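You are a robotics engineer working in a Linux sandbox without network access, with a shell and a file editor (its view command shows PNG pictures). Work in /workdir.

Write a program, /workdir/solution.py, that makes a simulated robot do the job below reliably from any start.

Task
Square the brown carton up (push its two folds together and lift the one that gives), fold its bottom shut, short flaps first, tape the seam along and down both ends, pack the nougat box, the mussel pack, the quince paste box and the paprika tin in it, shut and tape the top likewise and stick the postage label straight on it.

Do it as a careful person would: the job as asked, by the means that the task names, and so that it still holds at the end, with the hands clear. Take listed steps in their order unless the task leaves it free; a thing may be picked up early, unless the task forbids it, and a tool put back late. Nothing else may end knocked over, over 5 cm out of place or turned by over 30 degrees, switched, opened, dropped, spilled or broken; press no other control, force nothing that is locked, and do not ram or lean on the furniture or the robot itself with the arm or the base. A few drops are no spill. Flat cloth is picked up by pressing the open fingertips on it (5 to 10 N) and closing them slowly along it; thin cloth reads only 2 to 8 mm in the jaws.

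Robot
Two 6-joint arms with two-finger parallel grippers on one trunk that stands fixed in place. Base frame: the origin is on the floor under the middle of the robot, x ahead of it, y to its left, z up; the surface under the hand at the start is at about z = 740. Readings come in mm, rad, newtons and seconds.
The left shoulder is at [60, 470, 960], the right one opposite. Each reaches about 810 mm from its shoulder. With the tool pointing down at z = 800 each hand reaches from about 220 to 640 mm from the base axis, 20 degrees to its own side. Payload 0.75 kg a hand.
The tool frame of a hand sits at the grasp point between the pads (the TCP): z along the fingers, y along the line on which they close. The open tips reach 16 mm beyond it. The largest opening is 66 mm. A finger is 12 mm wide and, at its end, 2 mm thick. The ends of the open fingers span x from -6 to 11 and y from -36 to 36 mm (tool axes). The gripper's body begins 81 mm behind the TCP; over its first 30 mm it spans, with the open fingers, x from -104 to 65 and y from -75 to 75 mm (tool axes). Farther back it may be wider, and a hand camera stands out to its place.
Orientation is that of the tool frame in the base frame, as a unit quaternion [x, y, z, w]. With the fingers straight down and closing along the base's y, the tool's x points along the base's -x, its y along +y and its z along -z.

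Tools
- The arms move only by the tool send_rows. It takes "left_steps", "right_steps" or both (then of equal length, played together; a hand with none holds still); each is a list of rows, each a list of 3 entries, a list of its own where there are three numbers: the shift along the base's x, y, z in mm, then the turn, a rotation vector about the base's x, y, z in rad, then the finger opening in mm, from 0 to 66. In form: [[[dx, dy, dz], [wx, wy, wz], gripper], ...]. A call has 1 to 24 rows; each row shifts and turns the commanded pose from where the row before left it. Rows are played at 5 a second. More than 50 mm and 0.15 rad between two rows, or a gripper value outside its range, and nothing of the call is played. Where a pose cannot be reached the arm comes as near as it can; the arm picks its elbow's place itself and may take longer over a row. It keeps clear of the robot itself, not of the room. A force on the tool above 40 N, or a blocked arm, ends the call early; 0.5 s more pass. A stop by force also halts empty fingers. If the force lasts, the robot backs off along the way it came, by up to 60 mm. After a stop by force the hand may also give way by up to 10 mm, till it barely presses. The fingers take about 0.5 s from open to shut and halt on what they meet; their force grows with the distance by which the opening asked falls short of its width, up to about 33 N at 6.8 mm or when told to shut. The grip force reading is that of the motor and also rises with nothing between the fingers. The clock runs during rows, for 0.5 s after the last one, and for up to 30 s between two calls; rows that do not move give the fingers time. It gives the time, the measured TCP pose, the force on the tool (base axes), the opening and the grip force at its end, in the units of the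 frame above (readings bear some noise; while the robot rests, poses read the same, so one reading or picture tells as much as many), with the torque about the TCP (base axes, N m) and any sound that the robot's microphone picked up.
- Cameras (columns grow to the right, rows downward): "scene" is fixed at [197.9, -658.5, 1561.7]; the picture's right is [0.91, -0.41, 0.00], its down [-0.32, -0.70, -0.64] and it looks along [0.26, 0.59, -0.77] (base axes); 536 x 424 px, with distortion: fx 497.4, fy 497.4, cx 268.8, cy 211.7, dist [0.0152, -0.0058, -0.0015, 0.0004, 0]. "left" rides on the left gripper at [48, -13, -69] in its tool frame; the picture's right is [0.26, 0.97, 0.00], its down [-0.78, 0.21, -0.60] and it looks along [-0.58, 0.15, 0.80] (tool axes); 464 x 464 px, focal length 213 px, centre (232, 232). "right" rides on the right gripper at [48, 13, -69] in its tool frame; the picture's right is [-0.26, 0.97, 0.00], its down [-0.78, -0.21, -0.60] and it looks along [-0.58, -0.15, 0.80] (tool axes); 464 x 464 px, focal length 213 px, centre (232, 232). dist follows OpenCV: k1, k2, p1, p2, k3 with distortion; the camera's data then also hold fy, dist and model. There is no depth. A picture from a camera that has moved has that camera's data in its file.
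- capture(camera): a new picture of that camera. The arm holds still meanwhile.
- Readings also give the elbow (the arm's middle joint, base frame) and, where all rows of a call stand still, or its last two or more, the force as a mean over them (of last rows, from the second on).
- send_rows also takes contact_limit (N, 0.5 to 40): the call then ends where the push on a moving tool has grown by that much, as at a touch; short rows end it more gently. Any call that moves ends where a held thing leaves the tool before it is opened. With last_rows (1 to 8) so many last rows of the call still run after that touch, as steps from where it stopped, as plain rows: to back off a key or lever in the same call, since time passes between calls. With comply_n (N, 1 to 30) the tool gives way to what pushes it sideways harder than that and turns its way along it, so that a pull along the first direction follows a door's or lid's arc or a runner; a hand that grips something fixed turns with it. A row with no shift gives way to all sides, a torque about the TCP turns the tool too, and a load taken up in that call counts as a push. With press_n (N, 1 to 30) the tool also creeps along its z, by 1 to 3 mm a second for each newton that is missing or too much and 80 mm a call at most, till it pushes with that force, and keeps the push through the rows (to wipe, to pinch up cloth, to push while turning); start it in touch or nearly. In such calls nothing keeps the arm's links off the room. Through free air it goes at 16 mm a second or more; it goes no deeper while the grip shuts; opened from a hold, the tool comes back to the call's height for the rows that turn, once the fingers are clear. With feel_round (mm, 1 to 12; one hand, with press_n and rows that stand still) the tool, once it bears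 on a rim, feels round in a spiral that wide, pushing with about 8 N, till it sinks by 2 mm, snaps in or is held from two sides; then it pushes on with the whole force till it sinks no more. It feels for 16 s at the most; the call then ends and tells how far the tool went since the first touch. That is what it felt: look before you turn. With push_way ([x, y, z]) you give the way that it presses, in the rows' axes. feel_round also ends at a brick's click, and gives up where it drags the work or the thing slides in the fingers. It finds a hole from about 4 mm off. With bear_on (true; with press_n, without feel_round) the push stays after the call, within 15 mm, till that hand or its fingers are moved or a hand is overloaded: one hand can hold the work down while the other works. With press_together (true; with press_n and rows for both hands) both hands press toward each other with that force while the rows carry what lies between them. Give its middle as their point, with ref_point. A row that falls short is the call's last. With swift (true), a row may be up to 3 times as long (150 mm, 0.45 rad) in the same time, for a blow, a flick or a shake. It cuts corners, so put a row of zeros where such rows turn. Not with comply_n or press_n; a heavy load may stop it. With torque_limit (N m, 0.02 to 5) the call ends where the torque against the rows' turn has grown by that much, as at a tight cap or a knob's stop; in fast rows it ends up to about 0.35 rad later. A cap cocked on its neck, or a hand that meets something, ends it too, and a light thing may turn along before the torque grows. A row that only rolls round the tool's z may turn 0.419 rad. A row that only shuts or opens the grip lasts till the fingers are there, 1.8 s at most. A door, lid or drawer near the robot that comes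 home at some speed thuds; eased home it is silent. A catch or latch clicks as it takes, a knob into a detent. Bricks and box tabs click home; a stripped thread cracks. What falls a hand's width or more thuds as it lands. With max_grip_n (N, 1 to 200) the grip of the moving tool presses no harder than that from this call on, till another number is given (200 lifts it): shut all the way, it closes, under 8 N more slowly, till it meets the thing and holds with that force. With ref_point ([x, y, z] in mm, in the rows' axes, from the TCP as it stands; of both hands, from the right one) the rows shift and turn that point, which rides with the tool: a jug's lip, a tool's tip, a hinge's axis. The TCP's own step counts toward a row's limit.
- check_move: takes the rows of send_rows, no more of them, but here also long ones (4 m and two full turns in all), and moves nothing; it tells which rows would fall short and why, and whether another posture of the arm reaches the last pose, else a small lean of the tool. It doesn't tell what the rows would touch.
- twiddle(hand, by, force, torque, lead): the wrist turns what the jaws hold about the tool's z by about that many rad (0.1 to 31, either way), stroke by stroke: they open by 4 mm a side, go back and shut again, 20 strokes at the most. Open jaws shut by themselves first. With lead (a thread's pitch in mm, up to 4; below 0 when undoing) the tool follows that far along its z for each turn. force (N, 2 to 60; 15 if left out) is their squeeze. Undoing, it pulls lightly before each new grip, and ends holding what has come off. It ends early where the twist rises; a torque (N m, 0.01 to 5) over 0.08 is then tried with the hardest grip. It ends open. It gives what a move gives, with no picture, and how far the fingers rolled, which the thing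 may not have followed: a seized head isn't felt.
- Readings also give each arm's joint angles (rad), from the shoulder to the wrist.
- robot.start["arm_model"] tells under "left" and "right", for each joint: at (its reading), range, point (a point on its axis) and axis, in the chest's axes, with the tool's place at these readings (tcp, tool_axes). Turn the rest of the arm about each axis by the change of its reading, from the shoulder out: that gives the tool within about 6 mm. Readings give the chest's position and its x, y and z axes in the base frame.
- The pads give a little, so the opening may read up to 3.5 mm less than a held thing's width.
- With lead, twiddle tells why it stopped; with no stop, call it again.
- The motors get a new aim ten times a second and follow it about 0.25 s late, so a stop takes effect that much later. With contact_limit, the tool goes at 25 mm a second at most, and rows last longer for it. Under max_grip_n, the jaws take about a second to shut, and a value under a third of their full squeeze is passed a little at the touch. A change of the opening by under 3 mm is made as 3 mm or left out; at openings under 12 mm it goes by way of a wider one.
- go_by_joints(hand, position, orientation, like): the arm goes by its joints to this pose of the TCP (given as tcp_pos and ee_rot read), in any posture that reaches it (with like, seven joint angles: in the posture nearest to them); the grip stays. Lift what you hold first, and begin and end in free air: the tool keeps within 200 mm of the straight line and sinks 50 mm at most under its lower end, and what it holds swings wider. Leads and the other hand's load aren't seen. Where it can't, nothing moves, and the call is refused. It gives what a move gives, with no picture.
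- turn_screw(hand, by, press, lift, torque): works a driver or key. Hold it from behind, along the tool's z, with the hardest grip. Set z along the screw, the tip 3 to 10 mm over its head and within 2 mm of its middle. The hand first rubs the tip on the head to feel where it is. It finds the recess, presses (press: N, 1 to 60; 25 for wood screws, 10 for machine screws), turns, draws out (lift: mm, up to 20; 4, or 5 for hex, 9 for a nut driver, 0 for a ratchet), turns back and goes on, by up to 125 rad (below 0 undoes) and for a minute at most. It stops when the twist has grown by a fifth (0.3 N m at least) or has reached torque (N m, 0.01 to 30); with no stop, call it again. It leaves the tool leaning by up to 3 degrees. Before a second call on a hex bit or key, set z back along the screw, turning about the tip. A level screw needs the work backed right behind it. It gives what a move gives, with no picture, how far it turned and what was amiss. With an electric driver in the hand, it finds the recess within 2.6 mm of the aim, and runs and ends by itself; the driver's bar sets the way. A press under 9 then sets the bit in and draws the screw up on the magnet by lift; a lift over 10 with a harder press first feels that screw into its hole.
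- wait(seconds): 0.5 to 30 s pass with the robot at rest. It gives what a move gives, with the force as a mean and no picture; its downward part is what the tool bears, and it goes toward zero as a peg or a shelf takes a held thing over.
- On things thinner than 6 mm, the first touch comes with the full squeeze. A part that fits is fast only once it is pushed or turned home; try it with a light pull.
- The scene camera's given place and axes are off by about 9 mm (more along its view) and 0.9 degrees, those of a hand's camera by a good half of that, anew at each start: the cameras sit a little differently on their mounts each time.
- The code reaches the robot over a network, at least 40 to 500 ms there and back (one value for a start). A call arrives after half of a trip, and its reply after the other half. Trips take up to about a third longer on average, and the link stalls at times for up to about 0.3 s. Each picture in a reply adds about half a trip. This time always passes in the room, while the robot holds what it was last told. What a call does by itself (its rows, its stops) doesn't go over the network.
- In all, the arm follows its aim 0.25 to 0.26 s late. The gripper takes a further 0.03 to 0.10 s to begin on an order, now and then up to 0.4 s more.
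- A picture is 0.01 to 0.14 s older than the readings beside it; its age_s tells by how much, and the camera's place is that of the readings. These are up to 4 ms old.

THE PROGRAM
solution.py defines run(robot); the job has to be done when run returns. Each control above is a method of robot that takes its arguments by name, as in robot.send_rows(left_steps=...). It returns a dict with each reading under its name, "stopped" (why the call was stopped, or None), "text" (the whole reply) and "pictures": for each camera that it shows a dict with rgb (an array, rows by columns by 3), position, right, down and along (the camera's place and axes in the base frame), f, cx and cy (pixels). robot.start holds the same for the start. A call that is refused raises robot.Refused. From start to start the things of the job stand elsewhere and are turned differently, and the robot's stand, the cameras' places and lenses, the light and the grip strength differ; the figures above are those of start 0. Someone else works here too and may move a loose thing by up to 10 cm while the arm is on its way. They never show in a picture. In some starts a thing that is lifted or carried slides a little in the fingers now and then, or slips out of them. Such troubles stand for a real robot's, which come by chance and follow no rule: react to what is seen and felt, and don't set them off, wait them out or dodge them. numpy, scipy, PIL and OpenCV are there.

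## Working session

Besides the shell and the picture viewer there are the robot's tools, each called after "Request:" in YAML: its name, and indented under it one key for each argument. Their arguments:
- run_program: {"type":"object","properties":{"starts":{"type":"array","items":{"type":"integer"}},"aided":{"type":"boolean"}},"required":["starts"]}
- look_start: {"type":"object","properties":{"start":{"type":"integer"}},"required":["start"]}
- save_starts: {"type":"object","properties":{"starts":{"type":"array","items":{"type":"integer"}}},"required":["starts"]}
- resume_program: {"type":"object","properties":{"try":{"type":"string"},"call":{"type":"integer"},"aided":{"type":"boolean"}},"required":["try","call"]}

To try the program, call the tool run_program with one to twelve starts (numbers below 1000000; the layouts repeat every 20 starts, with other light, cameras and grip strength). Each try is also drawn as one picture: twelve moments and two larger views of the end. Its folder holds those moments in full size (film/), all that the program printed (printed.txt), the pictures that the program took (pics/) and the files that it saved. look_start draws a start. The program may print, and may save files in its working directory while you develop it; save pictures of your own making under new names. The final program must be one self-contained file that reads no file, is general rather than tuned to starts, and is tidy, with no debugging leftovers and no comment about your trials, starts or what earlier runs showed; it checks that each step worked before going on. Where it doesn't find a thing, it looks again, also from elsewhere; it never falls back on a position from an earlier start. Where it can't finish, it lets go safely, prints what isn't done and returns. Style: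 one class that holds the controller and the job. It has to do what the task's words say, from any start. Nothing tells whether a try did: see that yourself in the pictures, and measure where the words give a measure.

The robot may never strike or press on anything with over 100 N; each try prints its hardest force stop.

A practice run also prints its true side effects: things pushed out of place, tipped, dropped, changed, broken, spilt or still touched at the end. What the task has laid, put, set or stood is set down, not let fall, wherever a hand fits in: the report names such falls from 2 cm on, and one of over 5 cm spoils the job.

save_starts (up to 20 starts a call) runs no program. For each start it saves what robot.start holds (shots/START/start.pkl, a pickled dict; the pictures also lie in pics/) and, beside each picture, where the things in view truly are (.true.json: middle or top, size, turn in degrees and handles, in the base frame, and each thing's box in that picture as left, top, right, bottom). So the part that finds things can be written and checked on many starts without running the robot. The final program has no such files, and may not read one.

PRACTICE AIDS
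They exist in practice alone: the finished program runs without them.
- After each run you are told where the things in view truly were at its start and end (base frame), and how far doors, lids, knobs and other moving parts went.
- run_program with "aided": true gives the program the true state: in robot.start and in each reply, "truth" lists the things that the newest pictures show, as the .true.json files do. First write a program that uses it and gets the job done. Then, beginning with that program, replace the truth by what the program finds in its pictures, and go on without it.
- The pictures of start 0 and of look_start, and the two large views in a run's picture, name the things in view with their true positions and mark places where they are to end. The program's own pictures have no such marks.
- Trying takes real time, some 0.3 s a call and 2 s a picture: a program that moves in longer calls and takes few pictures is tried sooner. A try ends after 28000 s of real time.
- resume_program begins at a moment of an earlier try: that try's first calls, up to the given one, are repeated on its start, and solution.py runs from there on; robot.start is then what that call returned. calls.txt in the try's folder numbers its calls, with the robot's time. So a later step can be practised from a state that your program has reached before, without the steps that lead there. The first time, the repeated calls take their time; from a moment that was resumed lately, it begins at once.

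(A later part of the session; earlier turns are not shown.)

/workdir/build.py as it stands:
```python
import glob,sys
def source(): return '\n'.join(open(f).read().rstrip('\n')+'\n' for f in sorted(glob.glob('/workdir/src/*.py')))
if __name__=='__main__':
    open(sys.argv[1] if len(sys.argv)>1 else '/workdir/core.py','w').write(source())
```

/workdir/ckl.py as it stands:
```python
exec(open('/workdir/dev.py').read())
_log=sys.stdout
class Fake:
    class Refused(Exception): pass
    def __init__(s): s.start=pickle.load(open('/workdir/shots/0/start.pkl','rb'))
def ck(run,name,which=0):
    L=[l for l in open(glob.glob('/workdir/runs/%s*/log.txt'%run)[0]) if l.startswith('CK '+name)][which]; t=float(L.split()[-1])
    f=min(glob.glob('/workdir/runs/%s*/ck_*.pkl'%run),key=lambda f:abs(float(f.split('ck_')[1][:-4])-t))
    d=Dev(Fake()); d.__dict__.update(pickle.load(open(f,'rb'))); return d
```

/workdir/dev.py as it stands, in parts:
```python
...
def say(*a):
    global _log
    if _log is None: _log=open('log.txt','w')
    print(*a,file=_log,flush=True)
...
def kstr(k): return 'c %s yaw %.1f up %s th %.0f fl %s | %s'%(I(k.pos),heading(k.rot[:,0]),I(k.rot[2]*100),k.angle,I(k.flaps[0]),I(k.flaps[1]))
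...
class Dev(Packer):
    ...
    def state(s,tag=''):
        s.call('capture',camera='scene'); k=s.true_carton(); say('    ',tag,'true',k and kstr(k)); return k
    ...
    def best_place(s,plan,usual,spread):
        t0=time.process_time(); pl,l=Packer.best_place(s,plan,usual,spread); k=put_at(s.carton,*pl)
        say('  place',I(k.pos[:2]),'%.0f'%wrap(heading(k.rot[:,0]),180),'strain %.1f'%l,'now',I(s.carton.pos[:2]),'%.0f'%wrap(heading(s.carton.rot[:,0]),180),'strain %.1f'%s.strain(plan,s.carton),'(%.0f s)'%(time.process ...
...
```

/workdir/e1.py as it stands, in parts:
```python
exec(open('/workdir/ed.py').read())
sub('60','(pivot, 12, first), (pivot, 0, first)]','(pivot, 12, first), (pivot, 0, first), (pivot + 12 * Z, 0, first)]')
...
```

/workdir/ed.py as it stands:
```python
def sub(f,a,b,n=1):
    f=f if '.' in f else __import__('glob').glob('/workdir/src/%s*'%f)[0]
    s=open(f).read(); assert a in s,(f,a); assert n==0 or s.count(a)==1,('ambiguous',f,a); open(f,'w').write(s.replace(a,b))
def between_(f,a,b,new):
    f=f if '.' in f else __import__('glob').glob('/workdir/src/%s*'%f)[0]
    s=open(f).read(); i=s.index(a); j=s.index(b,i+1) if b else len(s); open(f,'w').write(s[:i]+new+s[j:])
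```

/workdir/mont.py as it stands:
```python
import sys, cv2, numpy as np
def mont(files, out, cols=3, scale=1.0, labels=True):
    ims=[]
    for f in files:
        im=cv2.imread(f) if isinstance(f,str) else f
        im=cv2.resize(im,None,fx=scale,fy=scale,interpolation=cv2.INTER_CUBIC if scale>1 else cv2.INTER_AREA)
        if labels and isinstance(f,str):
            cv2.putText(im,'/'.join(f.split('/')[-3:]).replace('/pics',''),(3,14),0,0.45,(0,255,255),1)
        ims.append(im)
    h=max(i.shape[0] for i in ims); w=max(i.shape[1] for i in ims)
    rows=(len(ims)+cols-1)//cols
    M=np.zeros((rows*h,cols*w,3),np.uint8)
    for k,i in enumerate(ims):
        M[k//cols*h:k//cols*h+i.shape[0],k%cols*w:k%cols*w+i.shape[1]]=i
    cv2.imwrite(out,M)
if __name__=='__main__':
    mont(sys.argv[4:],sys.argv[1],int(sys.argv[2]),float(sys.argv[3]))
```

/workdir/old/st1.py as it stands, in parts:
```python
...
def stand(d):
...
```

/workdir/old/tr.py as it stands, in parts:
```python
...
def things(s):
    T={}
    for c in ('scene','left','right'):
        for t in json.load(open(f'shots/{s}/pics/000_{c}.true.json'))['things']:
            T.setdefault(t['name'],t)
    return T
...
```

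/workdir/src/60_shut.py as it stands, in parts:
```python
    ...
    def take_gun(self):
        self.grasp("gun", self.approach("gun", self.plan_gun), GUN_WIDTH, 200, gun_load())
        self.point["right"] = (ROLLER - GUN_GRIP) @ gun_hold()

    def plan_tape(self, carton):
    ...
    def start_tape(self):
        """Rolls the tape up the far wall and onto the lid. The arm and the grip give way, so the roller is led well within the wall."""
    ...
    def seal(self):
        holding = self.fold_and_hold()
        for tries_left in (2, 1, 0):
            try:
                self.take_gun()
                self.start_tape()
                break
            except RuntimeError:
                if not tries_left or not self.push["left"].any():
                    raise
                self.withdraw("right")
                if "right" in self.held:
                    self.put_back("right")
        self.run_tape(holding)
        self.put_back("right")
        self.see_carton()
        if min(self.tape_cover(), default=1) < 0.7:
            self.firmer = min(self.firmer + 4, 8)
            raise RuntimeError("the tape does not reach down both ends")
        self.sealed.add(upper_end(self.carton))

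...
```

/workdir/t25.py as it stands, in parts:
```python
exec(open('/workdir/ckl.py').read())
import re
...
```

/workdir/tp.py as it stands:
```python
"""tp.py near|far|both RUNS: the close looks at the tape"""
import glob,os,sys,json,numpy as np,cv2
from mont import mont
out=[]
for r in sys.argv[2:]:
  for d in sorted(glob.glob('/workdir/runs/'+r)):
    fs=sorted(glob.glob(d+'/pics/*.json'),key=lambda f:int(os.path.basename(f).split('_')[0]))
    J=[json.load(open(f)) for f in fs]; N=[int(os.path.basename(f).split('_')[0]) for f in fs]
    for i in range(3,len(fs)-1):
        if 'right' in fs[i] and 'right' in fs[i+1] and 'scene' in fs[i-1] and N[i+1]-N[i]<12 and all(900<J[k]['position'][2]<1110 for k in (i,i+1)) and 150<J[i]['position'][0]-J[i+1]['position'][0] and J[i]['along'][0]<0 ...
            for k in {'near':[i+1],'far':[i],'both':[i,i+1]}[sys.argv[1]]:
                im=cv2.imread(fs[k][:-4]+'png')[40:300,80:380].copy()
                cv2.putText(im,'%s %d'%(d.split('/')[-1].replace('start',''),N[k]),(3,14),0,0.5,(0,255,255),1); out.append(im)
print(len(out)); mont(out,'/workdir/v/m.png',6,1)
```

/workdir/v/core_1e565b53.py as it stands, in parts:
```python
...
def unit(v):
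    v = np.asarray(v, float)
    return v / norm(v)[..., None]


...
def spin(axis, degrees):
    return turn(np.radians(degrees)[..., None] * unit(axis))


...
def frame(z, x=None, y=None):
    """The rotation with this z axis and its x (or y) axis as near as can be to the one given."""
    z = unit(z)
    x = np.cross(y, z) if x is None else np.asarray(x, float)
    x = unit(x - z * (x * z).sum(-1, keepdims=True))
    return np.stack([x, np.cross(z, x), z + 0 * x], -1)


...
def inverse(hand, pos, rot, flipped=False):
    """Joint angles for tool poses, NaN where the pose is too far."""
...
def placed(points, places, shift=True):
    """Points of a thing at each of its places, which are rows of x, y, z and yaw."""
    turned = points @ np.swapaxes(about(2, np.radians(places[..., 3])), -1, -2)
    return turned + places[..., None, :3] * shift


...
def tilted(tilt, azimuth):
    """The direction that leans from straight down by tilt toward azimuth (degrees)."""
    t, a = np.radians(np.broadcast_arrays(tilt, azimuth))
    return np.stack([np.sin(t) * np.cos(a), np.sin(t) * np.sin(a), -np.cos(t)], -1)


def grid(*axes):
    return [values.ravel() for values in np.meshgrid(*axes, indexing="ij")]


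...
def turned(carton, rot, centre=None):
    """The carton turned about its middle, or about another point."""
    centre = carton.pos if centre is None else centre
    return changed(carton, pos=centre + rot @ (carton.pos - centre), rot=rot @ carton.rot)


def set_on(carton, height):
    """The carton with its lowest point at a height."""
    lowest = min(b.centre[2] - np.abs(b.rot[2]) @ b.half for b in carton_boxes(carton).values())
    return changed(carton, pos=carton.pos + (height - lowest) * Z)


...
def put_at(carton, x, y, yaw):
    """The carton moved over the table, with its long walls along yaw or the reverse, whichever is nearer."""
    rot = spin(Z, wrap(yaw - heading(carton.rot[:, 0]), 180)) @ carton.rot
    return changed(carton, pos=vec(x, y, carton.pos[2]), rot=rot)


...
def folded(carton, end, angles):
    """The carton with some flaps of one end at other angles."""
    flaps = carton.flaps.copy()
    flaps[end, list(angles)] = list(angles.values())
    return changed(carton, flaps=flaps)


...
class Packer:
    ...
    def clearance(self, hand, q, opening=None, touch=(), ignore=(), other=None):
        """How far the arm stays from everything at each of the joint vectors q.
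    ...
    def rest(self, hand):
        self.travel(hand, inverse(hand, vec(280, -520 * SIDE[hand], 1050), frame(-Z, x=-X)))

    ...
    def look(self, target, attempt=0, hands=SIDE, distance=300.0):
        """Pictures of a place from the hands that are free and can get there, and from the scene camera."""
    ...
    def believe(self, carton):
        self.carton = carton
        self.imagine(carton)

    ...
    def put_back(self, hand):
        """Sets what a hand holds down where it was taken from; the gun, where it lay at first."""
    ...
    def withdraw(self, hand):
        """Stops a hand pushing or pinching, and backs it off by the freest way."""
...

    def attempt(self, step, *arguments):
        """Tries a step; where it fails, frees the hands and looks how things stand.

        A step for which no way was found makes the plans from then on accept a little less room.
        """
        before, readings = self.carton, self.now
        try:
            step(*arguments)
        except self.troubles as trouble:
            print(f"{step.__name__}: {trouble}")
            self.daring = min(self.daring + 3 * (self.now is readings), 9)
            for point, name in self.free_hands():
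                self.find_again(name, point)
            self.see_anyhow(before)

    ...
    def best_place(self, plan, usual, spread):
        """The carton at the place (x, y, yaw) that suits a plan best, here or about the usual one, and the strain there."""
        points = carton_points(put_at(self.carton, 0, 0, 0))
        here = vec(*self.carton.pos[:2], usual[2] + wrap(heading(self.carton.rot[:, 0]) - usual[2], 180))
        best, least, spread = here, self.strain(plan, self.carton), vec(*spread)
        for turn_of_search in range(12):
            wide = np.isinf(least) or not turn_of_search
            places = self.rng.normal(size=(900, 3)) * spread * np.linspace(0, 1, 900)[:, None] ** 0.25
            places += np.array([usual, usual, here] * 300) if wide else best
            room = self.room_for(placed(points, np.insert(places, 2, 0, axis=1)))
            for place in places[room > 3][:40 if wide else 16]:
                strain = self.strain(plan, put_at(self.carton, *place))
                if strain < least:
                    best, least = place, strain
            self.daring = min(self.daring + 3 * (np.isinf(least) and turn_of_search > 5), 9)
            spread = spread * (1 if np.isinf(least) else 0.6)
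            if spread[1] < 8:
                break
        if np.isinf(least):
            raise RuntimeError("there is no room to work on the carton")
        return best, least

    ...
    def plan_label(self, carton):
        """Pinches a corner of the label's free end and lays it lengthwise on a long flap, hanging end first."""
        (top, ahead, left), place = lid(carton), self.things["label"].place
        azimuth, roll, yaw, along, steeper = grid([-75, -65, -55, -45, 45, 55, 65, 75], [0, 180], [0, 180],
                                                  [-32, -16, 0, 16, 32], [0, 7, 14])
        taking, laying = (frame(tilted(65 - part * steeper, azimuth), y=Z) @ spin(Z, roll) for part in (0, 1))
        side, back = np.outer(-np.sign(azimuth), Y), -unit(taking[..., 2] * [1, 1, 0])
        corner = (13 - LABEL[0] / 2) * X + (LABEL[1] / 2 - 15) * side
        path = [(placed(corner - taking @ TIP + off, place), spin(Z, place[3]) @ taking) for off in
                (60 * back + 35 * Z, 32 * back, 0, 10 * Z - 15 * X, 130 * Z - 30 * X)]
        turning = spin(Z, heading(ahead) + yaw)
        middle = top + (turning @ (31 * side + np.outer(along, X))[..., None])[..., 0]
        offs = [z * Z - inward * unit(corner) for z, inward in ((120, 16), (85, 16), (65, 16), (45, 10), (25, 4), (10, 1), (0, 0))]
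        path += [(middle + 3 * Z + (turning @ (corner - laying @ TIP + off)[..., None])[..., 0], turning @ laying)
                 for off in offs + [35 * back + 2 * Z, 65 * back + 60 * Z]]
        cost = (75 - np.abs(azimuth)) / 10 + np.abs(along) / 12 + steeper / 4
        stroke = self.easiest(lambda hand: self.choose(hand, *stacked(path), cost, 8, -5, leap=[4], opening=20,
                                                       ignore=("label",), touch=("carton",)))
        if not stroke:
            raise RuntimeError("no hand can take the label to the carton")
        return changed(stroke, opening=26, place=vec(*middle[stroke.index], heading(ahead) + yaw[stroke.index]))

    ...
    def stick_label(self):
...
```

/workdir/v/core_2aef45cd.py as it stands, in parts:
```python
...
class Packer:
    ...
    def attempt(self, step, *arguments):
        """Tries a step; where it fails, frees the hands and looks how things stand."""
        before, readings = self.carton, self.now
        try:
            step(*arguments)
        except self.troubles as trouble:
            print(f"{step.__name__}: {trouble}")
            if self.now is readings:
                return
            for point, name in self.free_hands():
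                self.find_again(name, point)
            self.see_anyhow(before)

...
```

Request:
resume_program:
  try: "123_start214"
  call: 192
  aided: true

```text
start 214: the program ran to its end; ended at 609 s after 83 calls; force stops 0; side effects: none; picture: runs/132_start214/film.png
truly, at the start (base frame, mm): brown carton middle [390.0, -66.0, 742.0], turned -104.0 degrees; nougat box middle [501.0, 395.0, 759.0], turned 174.0 degrees; brown carton inside top [349.0, -56.0, 816.0], turned -104.0 degrees; mussel pack middle [504.0, 309.0, 762.0], turned 169.0 degrees; quince paste box middle [366.0, 227.0, 766.0], turned 168.0 degrees; paprika tin middle [383.0, 346.0, 781.0], turned 178.0 degrees; postage label middle [488.0, 195.0, 823.0], turned 172.0 degrees; parcel board middle [449.0, 276.0, 744.0], turned 172.0 degrees; brown carton left bottom flap middle [320.0, -14.0, 748.0], turned to 0.0 degrees (shut 90.0, open 0.0); brown carton front bottom flap middle [308.0, -45.0, 742.0], turned to 0.0 degrees (shut 90.0, open 0.0); brown carton left wall middle [398.0, -34.0, 748.0], turned to 2.0 degrees (shut 90.0, open 0.0); label feeder middle [484.0, 169.0, 785.0], turned 172.0 degrees; brown carton back bottom flap middle [272.0, -186.0, 751.0], turned to 0.0 degrees (shut 90.0, open 0.0); brown carton back wall middle [355.0, -206.0, 751.0], turned to 178.0 degrees (shut 90.0, open 0.0); brown carton left top flap middle [477.0, -54.0, 748.0], turned to 0.0 degrees (shut 90.0, open 0.0); brown carton front top flap middle [473.0, -87.0, 742.0], turned to 0.0 degrees (shut 90.0, open 0.0)
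truly, at the end (base frame, mm): brown carton middle [336.0, -240.0, 861.0], turned -16.0 degrees; nougat box middle [501.0, 395.0, 759.0], turned 174.0 degrees; brown carton inside top [356.0, -168.0, 904.0], turned -16.0 degrees; mussel pack middle [504.0, 309.0, 762.0], turned 169.0 degrees; quince paste box middle [366.0, 227.0, 766.0], turned 168.0 degrees; paprika tin middle [383.0, 346.0, 781.0], turned 178.0 degrees; postage label middle [488.0, 195.0, 823.0], turned 172.0 degrees; brown carton left bottom flap middle [291.0, -152.0, 906.0], turned to 90.3 degrees (shut 90.0, open 0.0); brown carton left wall middle [256.0, -140.0, 861.0], turned to 87.5 degrees (shut 90.0, open 0.0); brown carton front bottom flap middle [346.0, -204.0, 909.0], turned to 90.3 degrees (shut 90.0, open 0.0); brown carton back bottom flap middle [372.0, -134.0, 909.0], turned to 90.3 degrees (shut 90.0, open 0.0); brown carton left top flap middle [256.0, -140.0, 780.0], turned to -0.5 degrees (shut 90.0, open 0.0); brown carton back wall middle [382.0, -98.0, 861.0], turned to 92.5 degrees (shut 90.0, open 0.0); brown carton right bottom flap middle [427.0, -187.0, 905.0], turned to 90.6 degrees (shut 90.0, open 0.0); brown carton front top flap middle [336.0, -239.0, 776.0], turned to 1.2 degrees (shut 90.0, open 0.0); brown carton back top flap middle [382.0, -99.0, 776.0], turned to 0.2 degrees (shut 90.0, open 0.0)
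truly, parts that move: brown carton left bottom flap turns from 90 (shut) to 0 (open) degrees: 0 at the start, 0 to 91.3 on the way, 90.3 at the end; brown carton front bottom flap turns from 90 (shut) to 0 (open) degrees: 0 at the start, 0 to 90.4 on the way, 90.3 at the end; brown carton left wall turns from 90 (shut) to 0 (open) degrees: 2 at the start, 2 to 87.5 on the way, 87.5 at the end; brown carton back bottom flap turns from 90 (shut) to 0 (open) degrees: 0 at the start, -1.4 to 90.4 on the way, 90.3 at the end; brown carton back wall turns from 90 (shut) to 0 (open) degrees: 178 at the start, 92.5 to 178 on the way, 92.5 at the end; brown carton left top flap turns from 90 (shut) to 0 (open) degrees: 0 at the start, -0.5 to 0 on the way, -0.5 at the end; brown carton front top flap turns from 90 (shut) to 0 (open) degrees: 0 at the start, -0.1 to 1.4 on the way, 1.2 at the end; brown carton right bottom flap turns from 90 (shut) to 0 (open) degrees: 87.5 at the start, 87.5 to 90.8 on the way, 90.6 at the end
```

```bash
cd /workdir && for r in 131 132; do echo == $r; grep -E "roll |cover|FAILED|STOP|heard" runs/$r*/log.txt | cut -c1-120; done; python3 tp.py both '131_*' '132_*'
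```

```text
== 131
    [236] roll 139 -49 0    enc 136 -8 -62 gap 21.9 | true 137 2 -64 lean -1 tilt 92 G 33 
    [240] roll 89 -41 0     enc 105 -7 -45 gap 22.8 | true 122 3 -49 lean 7 tilt 94 G 33 R
    [241] roll 89 16 2      enc 99 -7 9 gap 22.8 R
    [242] roll 87 24 4      enc 85 -3 18 gap 21.9 R
    [243] roll 82 24 6      enc 79 -3 18 gap 21.9 
    [244] roll 81 9 8       enc 79 -1 14 gap 21.9 R
    [246] roll 30 9 15      enc 34 -2 14 gap 21.9 | true 33 9 12 lean 15 tilt 94 G 33 R
    [251] roll -91 9 50     enc -90 -4 1 gap 22.8 | true -74 7 12 lean 55 tilt 91 G 34 RRR
    [253] roll -111 9 52    enc -112 -4 1 gap 22.8 | true -98 9 11 lean 56 tilt 91 G 34 R
    [255] roll -127 22 61   enc -130 -7 10 gap 21.9 | true -130 2 7 lean 58 tilt 90 G 33 
    [257] roll -127 12 61   enc -129 -6 2 gap 21.9 | true -130 5 -3 lean 58 tilt 91 G 33 
    [259] roll -101 12 61   enc -114 2 1 gap 22.5 | true -121 2 -8 lean 55 tilt 92 G 33 R
    [261] roll -99 2 61     enc -112 -1 -12 gap 22.8 | true -122 -3 -24 lean 53 tilt 91 G 33 R
    [262] roll -144 -30 40  enc -146 -7 -40 gap 22.5 R
  [263] ! heard snap
   tape cover [1. 1. 1. 1.]
== 132
    [225] roll 139 -49 0    enc 136 -6 -62 gap 21.8 | true 135 1 -64 lean -1 tilt 92 G 21 
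    [228] roll 89 -41 0     enc 101 -6 -46 gap 23.5 | true 122 -1 -51 lean 8 tilt 92 G 21 
    [229] roll 89 16 2      enc 94 -6 9 gap 23.3 RR
    [230] roll 87 24 4      enc 83 -2 18 gap 22.1 R
    [231] roll 82 24 6      enc 79 -3 19 gap 21.8 
    [232] roll 81 9 8       enc 77 -0 15 gap 21.8 
    [234] roll 30 9 15      enc 31 -1 14 gap 21.8 | true 31 -5 12 lean 15 tilt 91 G 22 RR
    [239] roll -91 9 50     enc -94 -6 -4 gap 23.5 | true -78 -6 10 lean 55 tilt 87 G 21 RRR
    [241] roll -115 9 52    enc -121 -5 -5 gap 23.5 | true -104 -5 10 lean 57 tilt 87 G 21 R
    [243] roll -127 22 61   enc -131 -6 8 gap 22.5 | true -139 -9 -1 lean 55 tilt 90 G 21 
    [245] roll -127 20 61   enc -132 -5 7 gap 22.5 | true -140 -6 -3 lean 55 tilt 90 G 21 
    [247] roll -101 20 61   enc -110 -4 4 gap 22.9 | true -120 -11 -8 lean 54 tilt 90 G 21 
    [249] roll -96 20 61    enc -108 -1 6 gap 23.1 | true -121 -11 -8 lean 52 tilt 91 G 21 R
    [251] roll -94 10 61    enc -104 -2 -4 gap 23.5 | true -124 -16 -24 lean 50 tilt 91 G 21 R
  [252] ! heard snap
    [252] roll -144 -30 40  enc -151 -4 -42 gap 23.7 S
   tape cover [1. 1. 1. 1.]
4
```

View /workdir/v/m.png

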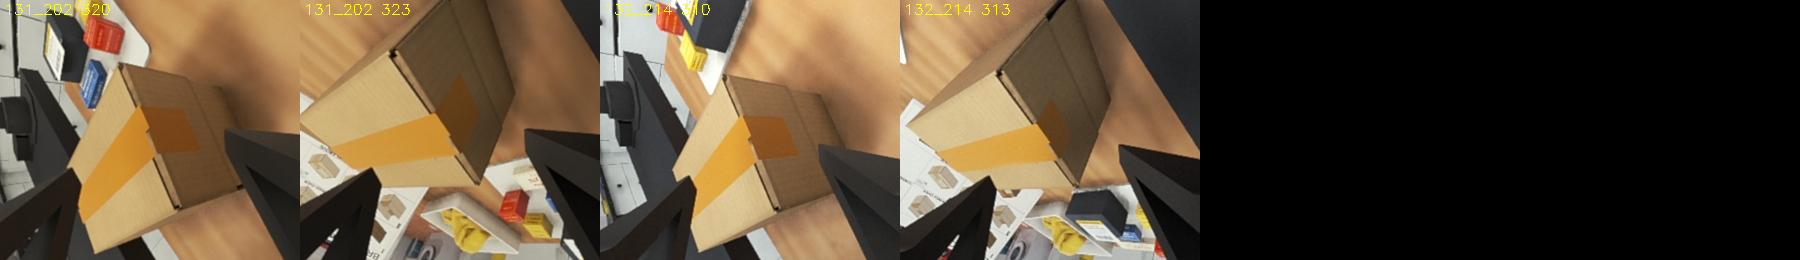

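```bash
cd /workdir && python3 - <<'EOF'
import cv2,numpy as np,glob
a=[cv2.imread(f) for f in ['runs/131_start202/pics/323_right.png','runs/132_start214/pics/313_right.png']]
print([x is None for x in a])
out=np.hstack([cv2.resize((np.clip((x[60:240,150:330]/255.)**0.6,0,1)*255).astype('uint8'),None,fx=4,fy=4,interpolation=cv2.INTER_CUBIC) for x in a])
cv2.imwrite('v/m.png',out)
EOF
```

```text
[False, False]
```

View /workdir/v/m.png

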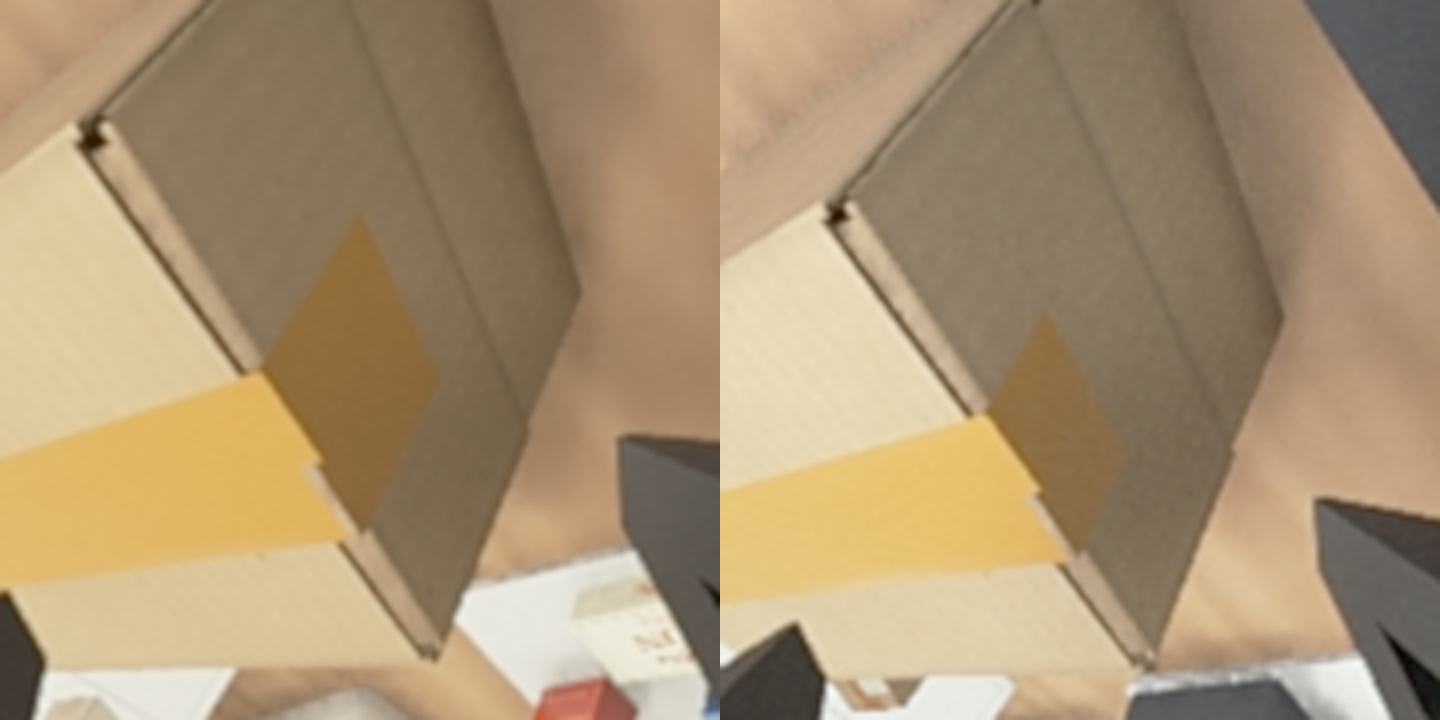

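```bash
cd /workdir && grep -h "tape cover" runs/*/log.txt | sort | uniq -c | sort -k1,1nr | head -60; cat dry.py; cat dryall.sh
```

```text
     46    tape cover [1. 1. 1. 1.]
      6    tape cover [1.   1.   0.97 1.  ]
      4    tape cover [1.   0.5  0.83 0.67]
      3    tape cover [1.   1.   0.83 0.67]
      3    tape cover [1.  1.  1.  0.5]
      1    tape cover [0.25 1.   0.06 0.67]
      1    tape cover [0.25 1.   0.08 0.67]
      1    tape cover [0.5  0.   0.56 0.56]
      1    tape cover [0.92 0.   0.86 0.67]
      1    tape cover [1.   0.44 0.81 0.67]
      1    tape cover [1.   1.   0.72 1.  ]
      1    tape cover [1.   1.   0.75 0.  ]
      1    tape cover [1.   1.   0.79 0.75]
      1    tape cover [1.  1.  0.5 1. ]
      1    tape cover [1. 1. 1. 0.]
exec(open('/workdir/dev.py').read())
class Fake:
    class Refused(Exception): pass
    def __init__(s,n): s.start=pickle.load(open('/workdir/shots/%d/start.pkl'%n,'rb'))
class Dry(Dev):
    rows=0
    def call(s,name,**kw):
        s.n+=1; r=dict(s.now); r['stopped']=None
        k=max([len(v) for n,v in kw.items() if n.endswith('_steps')]+[0]); r['t']+=k/5+.8+kw.get('seconds',0)+3*(name=='go_by_joints')
        for h in SIDE:
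            p,R=forward(h,s.aim[h]); r[h+'_tcp_pos']=p.tolist(); r[h+'_ee_rot']=Rotation.from_matrix(R).as_quat().tolist(); r[h+'_joint angles']=np.insert(s.aim[h],2,0).tolist()
            r[h+'_finger_gap']=max(s.grip[h],s.width.get(h,0))
        s.now=r; s.heard+='rip snap'; return r
    width={}
    def grasp(s,name,stroke,width,*a):
        s.width={stroke.hand:width}; Packer.grasp(s,name,stroke,width,*a)
    def unload(s,h): s.width={}; return Packer.unload(s,h)
    def snapshot(s,c): s.call('capture'); return None
    def ck(s,name=''): say('CK',name,'t %.0f'%s.now['t'],'cpu %.0f'%(time.process_time()-s.t0))
    def match_carton(s,guesses,views,**f): return changed(guesses[0],score=1)
    def spot(s,n,views,*a): s.note(n,s.things[n].shape,s.things[n].place); return 0
    def check_carton(s,views): pass
    def pinch_flap(s): s.set_grip("right",0)
    def buckle(s,*a): Packer.buckle(s,*a); return True
    def see_flat(s): s.look(vec(*s.carton.pos[:2],s.table),0,distance=340); return True
    def see_anyhow(s,*a): s.look(s.carton.pos,0,distance=360)
    def tape_cover(s):
        top, ahead, left = lid(s.carton)
        for way in (1,-1): s.peek("right", top + way * HALF_LONG * ahead, heading(way * ahead - 0.7 * left), 40, 200)
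        return [1]
    def survey(s):
        s.__dict__.update(pickle.load(open('/workdir/v/map%d.pkl'%s.layout,'rb'))); s.homes={}; s.passed=set(); s.parked=set()
        for h in SIDE: s.restart(h); s.rest(h)
    def free_hands(s):
        pickle.dump({k:v for k,v in s.__dict__.items() if k not in('robot','troubles')},open('/workdir/v/dry%d.pkl'%s.layout,'wb')); return Packer.free_hands(s)
    def attempt(s,step,*a):
        s.ck(step.__name__+' '+' '.join(str(x) if not isinstance(x,Record) else I(x.pos[:2]) for x in a)); step(*a)
def load(n):
    global _log; _log=sys.stdout
    d=Dry(Fake(n)); d.__dict__.update(pickle.load(open('/workdir/v/dry%d.pkl'%n,'rb'))); d.t0=time.process_time(); return d
if __name__=='__main__' and len(sys.argv)>1:
    _log=sys.stdout
    for n in map(int,sys.argv[1:]):
        say('######## layout',n); d=Dry(Fake(n)); d.layout=n; d.t0=time.process_time()
        try: d.work()
        except Exception: say(traceback.format_exc())
        say('end t %.0f calls %d cpu %.0f'%(d.now['t'],d.n,time.process_time()-d.t0))
#!/bin/bash
export OMP_NUM_THREADS=1 OPENBLAS_NUM_THREADS=1
cd /workdir; echo ${@:-$(seq 0 19)} | tr ' ' '\n' | xargs -P2 -I{} sh -c 'timeout 400 python3 dry.py {} > v/dry{}.txt 2>&1'
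for n in ${@:-$(seq 0 19)}; do echo "$n: $(grep -h 'GAVE UP\|Error\|^end' v/dry$n.txt | cut -c1-150 | tr '\n' ' ') | $(grep -h '  place' v/dry$n.txt | awk '{printf "%s,%s,%s:%s  ",$2,$3,$4,$6}')"; done
```

```bash
cd /workdir && export OMP_NUM_THREADS=1 OPENBLAS_NUM_THREADS=1 && python3 - <<'EOF'
exec(open('/workdir/ed.py').read())
sub('60','default=1) < 0.7:','default=1) < 0.88:')
EOF
cat runs/122_start202/printed.txt | tail; cat runs/122_start211/printed.txt | tail -20
cat > t27.py <<'EOF'
exec(open('/workdir/ckl.py').read())
d=ck('123_start202','drag',1)
print(d.things['label'].place, [np.degrees(d.offset[h]) for h in SIDE])
k=d.carton
k=set_on(turned(k,spin(k.rot[:,0],180.),k.pos),d.table); k=folded(k,TOP,dict.fromkeys(range(4),90)); k=put_at(k,370,-130,-10)
d.believe(k); print(kstr(d.carton))
place=d.things['label'].place
for hand in SIDE:
  for az in (-75,-65,-55,-45,-35,-25,-15,0,15,25,35,45,55,65,75):
    out=[]
    for tilt in (45,55,65,72):
      best=-99;why_=''
      for roll in (0,180):
        taking=frame(tilted(tilt,az),y=Z)@spin(Z,float(roll)); side=-np.sign(az or 1)*Y; back=-unit(taking[:,2]*[1,1,0])
        corner=(13-LABEL[0]/2)*X+(LABEL[1]/2-15)*side
        pos=np.array([placed(corner-taking@TIP+off,place) for off in (60*back+35*Z,32*back,0,10*Z-15*X,130*Z-30*X)]); rot=np.broadcast_to(spin(Z,place[3])@taking,(5,3,3))
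        for fl in (False,True):
          q=inverse(hand,pos,rot,fl)
          if np.isnan(q).any(): continue
          r=q-d.offset[hand]; slack=min(np.minimum(r-LOW,HIGH-r).min(),q[:,2].min()-ELBOW_BEND-.38,np.abs(r[:,4]).min()-.15)
          if slack<.05: continue
          room=d.clearance(hand,q,20,('carton',),('label','arm')).min()
          if room>best: best=room
      out.append('%4.0f'%best)
    print(hand,az,*out)
EOF
python3 t27.py
```

```text
Stopped, as there is no room to work on the carton. Not done: sticking the label on.
pack_next: the fingers did not get round the mussel pack
pack_next: the fingers did not get round the nougat box
pack_next: stopped in row 5 (left hand): the held thing left the tool; the commanded pose is now the measured one
seal: stopped in row 7 (right hand): the force on the tool passed its limit at 42 N (the readings are from after the stop); the commanded pose is now the measured one
seal: the right hand cannot get there
seal: the right hand cannot get there
seal: the right hand cannot get there
[351.6  297.4  825.8   80.75] [array([ 1.64, -0.37, -0.06, -3.59, -0.25,  1.29]), array([ 0.48,  0.  , -0.55, -2.39,  2.81, -4.11])]
c 370 -130 793 yaw -10.0 up 0 100 -0 th 90 fl 90 90 90 90 | 90 90 90 90
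left -75  -99  -99  -99  -99
left -65  -99  -99  -99  -99
left -55  -99  -99  -99  -99
left -45  -99  -99  -99  -99
left -35  -99  -99  -99  -99
left -25  -99  -99  -99  -99
left -15  -99  -99  -99  -99
left 0  -99  -99  -99  -99
left 15  -99  -99  -99  -99
left 25  -99  -99  -99  -99
left 35  -99  -99  -99  -99
left 45  -99  -99  -99  -99
left 55  -99  -99  -99  -99
left 65  -99  -99  -99  -99
left 75  -99  -99  -99  -99
right -75  -99  -99  -99  -99
right -65  -99  -99  -99  -99
right -55  -99  -99  -99  -99
right -45  -99  -99  -99  -99
right -35  -99  -99  -99  -99
right -25  -99  -99  -99  -99
right -15  -99  -99  -99  -99
right 0  -99  -99  -99  -99
right 15  -99  -99  -99  -99
right 25  -99  -99  -99  -99
right 35  -99  -99  -99  -99
right 45  -99  -99  -99  -99
right 55  -99  -99  -99  -99
right 65  -99  -99  -99  -99
right 75  -99  -99  -99  -99
```

```bash
cd /workdir && cat src/10_math.py
```

```text
def vec(*values):
    return np.array(values, float)


def norm(v):
    return np.linalg.norm(v, axis=-1)


def unit(v):
    v = np.asarray(v, float)
    return v / norm(v)[..., None]


def wrap(angle, period=2 * np.pi):
    return (angle + period / 2) % period - period / 2


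def turn(rotvec):
    rotvec = np.asarray(rotvec, float)
    return Rotation.from_rotvec(rotvec.reshape(-1, 3)).as_matrix().reshape(rotvec.shape + (3,))


def spin(axis, degrees):
    return turn(np.radians(degrees)[..., None] * unit(axis))


def rotvec(rot):
    return Rotation.from_matrix(rot.reshape(-1, 3, 3)).as_rotvec().reshape(rot.shape[:-1])


def heading(v):
    return np.degrees(np.arctan2(v[1], v[0]))


def frame(z, x=None, y=None):
    """The rotation with this z axis and its x (or y) axis as near as can be to the one given."""
    z = unit(z)
    x = np.cross(y, z) if x is None else np.asarray(x, float)
    x = unit(x - z * (x * z).sum(-1, keepdims=True))
    return np.stack([x, np.cross(z, x), z + 0 * x], -1)


def about(axis, angle):
    """Rotations about a coordinate axis (0, 1 or 2), for an array of angles in rad."""
    rot = np.zeros(np.shape(angle) + (3, 3))
    i, j = (axis + 1) % 3, (axis + 2) % 3
    rot[..., axis, axis] = 1
    rot[..., i, i] = rot[..., j, j] = np.cos(angle)
    rot[..., j, i] = np.sin(angle)
    rot[..., i, j] = -rot[..., j, i]
    return rot


def shoulder(hand):
    return vec(60, -470 * SIDE[hand], 960)


def links(hand, q):
    """Elbow, wrist, TCP and tool rotation for joint angles q (any number of them at once)."""
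    s = SIDE[hand]
    base = about(2, s * q[..., 0])
    elbow = shoulder(hand) + UPPER_ARM * (base @ about(1, q[..., 1] + ELBOW_BEND))[..., 2]
    fore = base @ about(1, q[..., 1] + q[..., 2])
    wrist = elbow + FOREARM * fore[..., 2]
    rot = fore @ about(2, s * q[..., 3]) @ about(1, q[..., 4]) @ about(2, s * q[..., 5])
    return elbow, wrist, wrist + HAND * rot[..., 2], rot


def forward(hand, q):
    return links(hand, q)[2:]


def inverse(hand, pos, rot, flipped=False):
    """Joint angles for tool poses, NaN where the pose is too far."""
    s = SIDE[hand]
    w = pos - HAND * rot[..., 2] - shoulder(hand)
    cos = ((w * w).sum(-1) - UPPER_ARM ** 2 - FOREARM ** 2) / (2 * UPPER_ARM * FOREARM)
    bend = np.arccos(np.clip(cos, -1, 1))
    q1 = np.arctan2(w[..., 1], w[..., 0])
    q2 = (np.arctan2(np.hypot(w[..., 0], w[..., 1]), w[..., 2]) - ELBOW_BEND
          - np.arctan2(FOREARM * np.sin(bend), UPPER_ARM + FOREARM * np.cos(bend)))
    q3 = bend + ELBOW_BEND
    m = np.swapaxes(about(2, q1) @ about(1, q2 + q3), -1, -2) @ rot
    q4 = wrap(s * np.arctan2(m[..., 1, 2], m[..., 0, 2]) + np.pi * flipped)
    q5 = np.arccos(np.clip(m[..., 2, 2], -1, 1)) * (-1 if flipped else 1)
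    q6 = wrap(s * np.arctan2(m[..., 2, 1], -m[..., 2, 0]) + np.pi * flipped)
    q = np.stack([s * q1, q2, q3, q4, q5, q6], -1)
    return np.where(np.abs(cos)[..., None] <= 1, q, np.nan)


def joint_drag(hand, q):
    """How far each joint sags under the arm's weight, and how far its friction makes it trail (rad)."""
    elbow, wrist, _, rot = links(hand, q)
    lever = 0.35 * elbow + 0.65 * wrist + 32 * rot[:, 2] - shoulder(hand)
    weight = np.hypot(lever[0], lever[1]) / 400
    return vec(0, 26 * weight, 4, 0, 1, 0) / 1000, vec(3.6, 7.5 + 13 * weight, 7.2, 3.6, 4.5, 4.3) / 1000


def joint_give(hand, q, force, point):
    """How far the joints give when a point of the tool (in its own frame) pushes with a force."""
    pos, rot = forward(hand, np.vstack([q, q + 1e-5 * np.eye(6)]))
    places = pos + rot @ point
    return (places[1:] - places[0]) @ force / 1e-2 / STIFFNESS


def between(start, end, count):
    """Poses after start up to end, in count even steps."""
    part = np.arange(1, count + 1)[:, None] / count
    swing = rotvec(end[1] @ start[1].T)
    return start[0] + part * (end[0] - start[0]), turn(part * swing) @ start[1]


def stacked(path):
    """Turns a list of waypoints, each with the poses of all options, into poses [option, waypoint]."""
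    return [np.stack(column, 1) for column in zip(*path)]


def box(centre, size, rot=None, corner=0.0):
    """A box whose edges along its z are rounded by corner."""
    return Record(centre=np.array(centre, float), half=np.array(size, float) / 2,
                  rot=np.eye(3) if rot is None else rot, corner=corner)


def box_distance(b, points):
    def outside(s, t):
        return np.hypot(np.maximum(s, 0), np.maximum(t, 0)) + np.minimum(np.maximum(s, t), 0)

    d = np.abs((points - b.centre) @ b.rot) - b.half
    return outside(outside(d[..., 0] + b.corner, d[..., 1] + b.corner) - b.corner, d[..., 2])


def gun_boxes(pos, rot):
    """The tape gun's roll, handle and head; its x points from the handle to the roller."""
    parts = {"gun roll": ((35, 9, 0), (108, 108, 58), 54), "gun handle": ((-87, -18, -3), (134, 24, 34), 0),
             "gun head": ((112, -30, 0), (84, 66, 58), 20)}
    return {name: box(pos + rot @ vec(*at), size, rot, corner) for name, (at, size, corner) in parts.items()}


def fill(b, radius):
    """Balls (x, y, z, radius) that roughly fill a box."""
    radius = min(radius, max(b.half.min(), 5.0))
    spans = np.maximum(b.half - radius, 0)
    axes = [np.linspace(-s, s, int(np.ceil(s / radius * 1.2)) + 1) for s in spans]
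    points = np.array(list(itertools.product(*axes))) @ b.rot.T + b.centre
    return np.column_stack([points, np.full(len(points), radius)])


def apart(centres, radii, theirs, their_radii):
    """How far sets of balls stay from one other set."""
    flat = centres.reshape(-1, 3)
    near = ((theirs > flat.min(0) - 140) & (theirs < flat.max(0) + 140)).all(-1)
    theirs = theirs[near]
    square = (centres ** 2).sum(-1)[..., None] - 2 * centres @ theirs.T + (theirs ** 2).sum(-1)
    return (np.sqrt(np.maximum(square, 0)) - radii[:, None] - their_radii[near]).min((-1, -2), initial=100)


def hand_balls(hand, opening):
    """Balls that fill the fingers, and balls that fill the rest of the hand, in the tool frame."""
    fingers, body = [], []
    for side in (-1, 1):
        for z in (15, 6, -4, -15, -27, -40):
            radius, half = 1 + (16 - z) * 0.197, 5 + (16 - z) * 0.41
            fingers += [(x * (half - radius), side * (opening / 2 + radius), z, radius) for x in (-1, 0, 1)]
        body += [(x, side * (opening / 2 + 12), -64, 14) for x in (-9, 9)]
        body += [(-95, side * 15, -107, 10), (-95, side * 15, -133, 10)]
    body += [(x, y, -91, 12) for x in (-24, 14) for y in np.linspace(-64, 64, 7)]
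    body += [(x, 13 * SIDE[hand], -84, 16) for x in (34, 51)]
    body += [(x, 0, -120, 25) for x in (-45, -78)]
    body += [(0, 0, z, 35) for z in (-120, -155, -190, -220)]
    return np.array(fingers, float), np.array(body, float)
```

```bash
cd /workdir && export OMP_NUM_THREADS=1 OPENBLAS_NUM_THREADS=1 && grep -n "def tilted" -A8 src/*.py; grep -n "def placed" -A8 src/*.py; cat >> t27.py <<'EOF'
print(pos,rot[0],q,slack)
EOF
python3 t27.py | tail -14
```

```text
src/15_carton.py:2:def tilted(tilt, azimuth):
src/15_carton.py-3-    """The direction that leans from straight down by tilt toward azimuth (degrees)."""
src/15_carton.py-4-    t, a = np.radians(np.broadcast_arrays(tilt, azimuth))
src/15_carton.py-5-    return np.stack([np.sin(t) * np.cos(a), np.sin(t) * np.sin(a), -np.cos(t)], -1)
src/15_carton.py-6-
src/15_carton.py-7-
src/15_carton.py-8-def grid(*axes):
src/15_carton.py-9-    return [values.ravel() for values in np.meshgrid(*axes, indexing="ij")]
src/15_carton.py-10-
src/14_match.py:68:def placed(points, places, shift=True):
src/14_match.py-69-    """Points of a thing at each of its places, which are rows of x, y, z and yaw."""
src/14_match.py-70-    turned = points @ np.swapaxes(about(2, np.radians(places[..., 3])), -1, -2)
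src/14_match.py-71-    return turned + places[..., None, :3] * shift
src/14_match.py-72-
src/14_match.py-73-
src/14_match.py-74-def agreement(shape, places, views, level, near=None):
src/14_match.py-75-    """How well a shape's edges and colours show at each of its places.
src/14_match.py-76-
  [nan nan nan nan nan nan]
  [nan nan nan nan nan nan]]

 [[nan nan nan nan nan nan]
  [nan nan nan nan nan nan]
  [nan nan nan nan nan nan]
  [nan nan nan nan nan nan]
  [nan nan nan nan nan nan]]

 [[nan nan nan nan nan nan]
  [nan nan nan nan nan nan]
  [nan nan nan nan nan nan]
  [nan nan nan nan nan nan]
  [nan nan nan nan nan nan]]] -2.3026529676335357
```

```bash
cd /workdir && export OMP_NUM_THREADS=1 OPENBLAS_NUM_THREADS=1 && sed -i 's/placed(corner-taking@TIP+off,place) for/placed(corner-taking@TIP+off,place)[0] for/; $d' t27.py && python3 t27.py
```

```text
[351.6  297.4  825.8   80.75] [array([ 1.64, -0.37, -0.06, -3.59, -0.25,  1.29]), array([ 0.48,  0.  , -0.55, -2.39,  2.81, -4.11])]
c 370 -130 793 yaw -10.0 up 0 100 -0 th 90 fl 90 90 90 90 | 90 90 90 90
left -75    1  -52  -85  -81
left -65    5  -47  -74  -71
left -55    8  -31  -51  -52
left -45    8   -2  -16  -47
left -35    8    9    8  -10
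left -25    8    9   11   12
left -15    8   10   11   12
left 0    8   10   12  -99
left 15    8  -99  -99  -99
left 25    8  -99  -99  -99
left 35  -99  -99  -99  -99
left 45  -99  -99  -99  -99
left 55  -99  -99  -99  -99
left 65  -99  -99  -99  -99
left 75  -99  -99  -99  -99
right -75  -99  -99  -99  -99
right -65  -99  -99  -99  -99
right -55  -99  -99  -99  -99
right -45  -99  -99  -99  -99
right -35  -99  -99  -99  -99
right -25  -99  -99  -99  -99
right -15  -99  -99  -99  -99
right 0  -99  -99  -99  -99
right 15  -99  -99  -99  -99
right 25  -99  -99  -99  -99
right 35  -99  -99  -99  -99
right 45  -99  -99  -99  -99
right 55  -99  -99  -99  -99
right 65  -99  -99  -99  -99
right 75  -99  -99  -99  -99
```

```bash
cd /workdir; grep -l "lay_label" runs/*/log.txt | tr '\n' ' '; ls -d runs/* | wc -l
```

```text
runs/090_start6/log.txt runs/096_start100/log.txt runs/096_start101/log.txt runs/101_start123/log.txt runs/101_start126/log.txt runs/101_start127/log.txt runs/101_start129/log.txt runs/104_start151/log.txt runs/104_start152/log.txt runs/104_start158/log.txt runs/104_start159/log.txt runs/114_start165/log.txt runs/114_start167/log.txt runs/114_start170/log.txt runs/114_start174/log.txt runs/114_start175/log.txt runs/114_start176/log.txt runs/114_start179/log.txt 202
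```

```bash
cd /workdir && export OMP_NUM_THREADS=1 OPENBLAS_NUM_THREADS=1 && python3 - <<'EOF'
exec(open('/workdir/ed.py').read())
sub('80','''        azimuth, roll, yaw, along, steeper = grid([-75, -65, -55, -45, 45, 55, 65, 75], [0, 180], [0, 180],
                                                  [-32, -16, 0, 16, 32], [0, 7, 14])''','''        azimuth, roll, yaw, along, steeper = grid(np.outer([-1, 1], np.arange(25, 76, 10)), [0, 180], [0, 180],
                                                  [-32, -16, 0, 16, 32], [0, 7, 14])''')
sub('60','''        for tries_left in (2, 1, 0):
            try:
                self.take_gun()
                self.start_tape()
                break
            except RuntimeError:
                if not tries_left or not self.push["left"].any():
                    raise
                self.withdraw("right")
                if "right" in self.held:
                    self.put_back("right")
''','''        for tries_left in (2, 1, 0):
            self.plan_tape(self.carton)
            try:
                self.take_gun()
                self.start_tape()
                break
            except RuntimeError:
                if not tries_left or not self.push["left"].any():
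                    raise
                self.withdraw("right")
                if "right" in self.held:
                    self.put_back("right")
''')
EOF
cat > t28.py <<'EOF'
exec(open('/workdir/ckl.py').read())
d=ck('123_start202','drag',1)
k=d.carton
for flip in (0,1):
  if flip:
    k=set_on(turned(k,spin(k.rot[:,0],180.),k.pos),d.table); k=folded(k,TOP,dict.fromkeys(range(4),90)); k=put_at(k,370,-170,-20)
  d.believe(k); print(kstr(d.carton))
  pl,l=d.best_place(lambda c:[d.plan_label(c)],(370,-130,-10),(35,60,15))
  s=d.plan_label(put_at(k,*pl)); az,roll,yaw,along,st=grid(np.outer([-1, 1], np.arange(25, 76, 10)), [0, 180], [0, 180],[-32, -16, 0, 16, 32], [0, 7, 14]); i=s.index; print(s.hand,az[i],roll[i],yaw[i],along[i],st[i],s.strain)
EOF
python3 t28.py
```

```text
c 366 -168 864 yaw -19.4 up 0 -100 0 th 90 fl 90 90 90 90 | 0 0 0 0
  place 390 -84 9 strain 4.5 now 366 -168 -19 strain 5.9 (4 s)
left -35 0 0 0 0 4.535418926319094
c 370 -170 793 yaw -20.0 up 0 100 -0 th 90 fl 90 90 90 90 | 90 90 90 90
  place 383 -68 0 strain 4.5 now 370 -170 -20 strain 6.1 (4 s)
left -35 0 0 0 0 4.495060234542948
```

```bash
cd /workdir && export OMP_NUM_THREADS=1 OPENBLAS_NUM_THREADS=1 && python3 - <<'EOF'
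exec(open('/workdir/ed.py').read())
sub('60','''            self.plan_tape(self.carton)
            try:
                self.take_gun()
                self.start_tape()
                break
            except RuntimeError:
                if not tries_left or not self.push["left"].any():
                    raise
                self.withdraw("right")
''','''            try:
                self.plan_tape(self.carton)
                self.take_gun()
                self.start_tape()
                break
            except RuntimeError as trouble:
                if not tries_left or not self.push["left"].any():
                    raise
                self.dare("cannot get there" in str(trouble))
                self.withdraw("right")
''')
sub('35','''        """Tries a step; where it fails, frees the hands and looks how things stand.

        A step for which no way was found makes the plans from then on accept a little less room.
        """
''','''        """Tries a step; where it fails, frees the hands and looks how things stand."""
''')
sub('35','''            self.daring = min(self.daring + 3 * (self.now is readings), 9)
''','''            self.dare(self.now is readings or "cannot get there" in str(trouble))
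''')
sub('35','''    def attempt(self, step''','''    def dare(self, stuck):
        """Where no way was found, the plans from then on accept a little less room."""
        self.daring = min(self.daring + 3 * stuck, 9)

    def attempt(self, step''')
sub('40','''            self.daring = min(self.daring + 3 * (np.isinf(least) and turn_of_search > 5), 9)
''','''            self.dare(np.isinf(least) and turn_of_search > 5)
''')
EOF
grep -n daring src/*.py | cut -c1-140
cat > solution.py <<'EOF'
exec(open('/workdir/dev.py').read())
def run(robot):
    d=Dev(robot); d.probing=False; d.verbose=True
    try: d.stick_label(); d.state('end')
    except Exception: say(traceback.format_exc())
    for h in SIDE: d.rest(h)
    d.look(d.carton.pos+60*Z,0,distance=300)
EOF
```

```text
src/20_motion.py:24:        self.heard, self.daring, self.firmer, self.fold_heights = "", 0, 0, (7, 10, 5.5, 8.5)
src/20_motion.py:233:        pos, count, least = pos[..., 0], len(pos), least - self.daring
src/20_motion.py:237:        slack = np.minimum(slack, q[..., 2].min(-1) - ELBOW_BEND - 0.38 + self.daring / 100)
src/35_handling.py:114:        self.daring = min(self.daring + 3 * stuck, 9)
```

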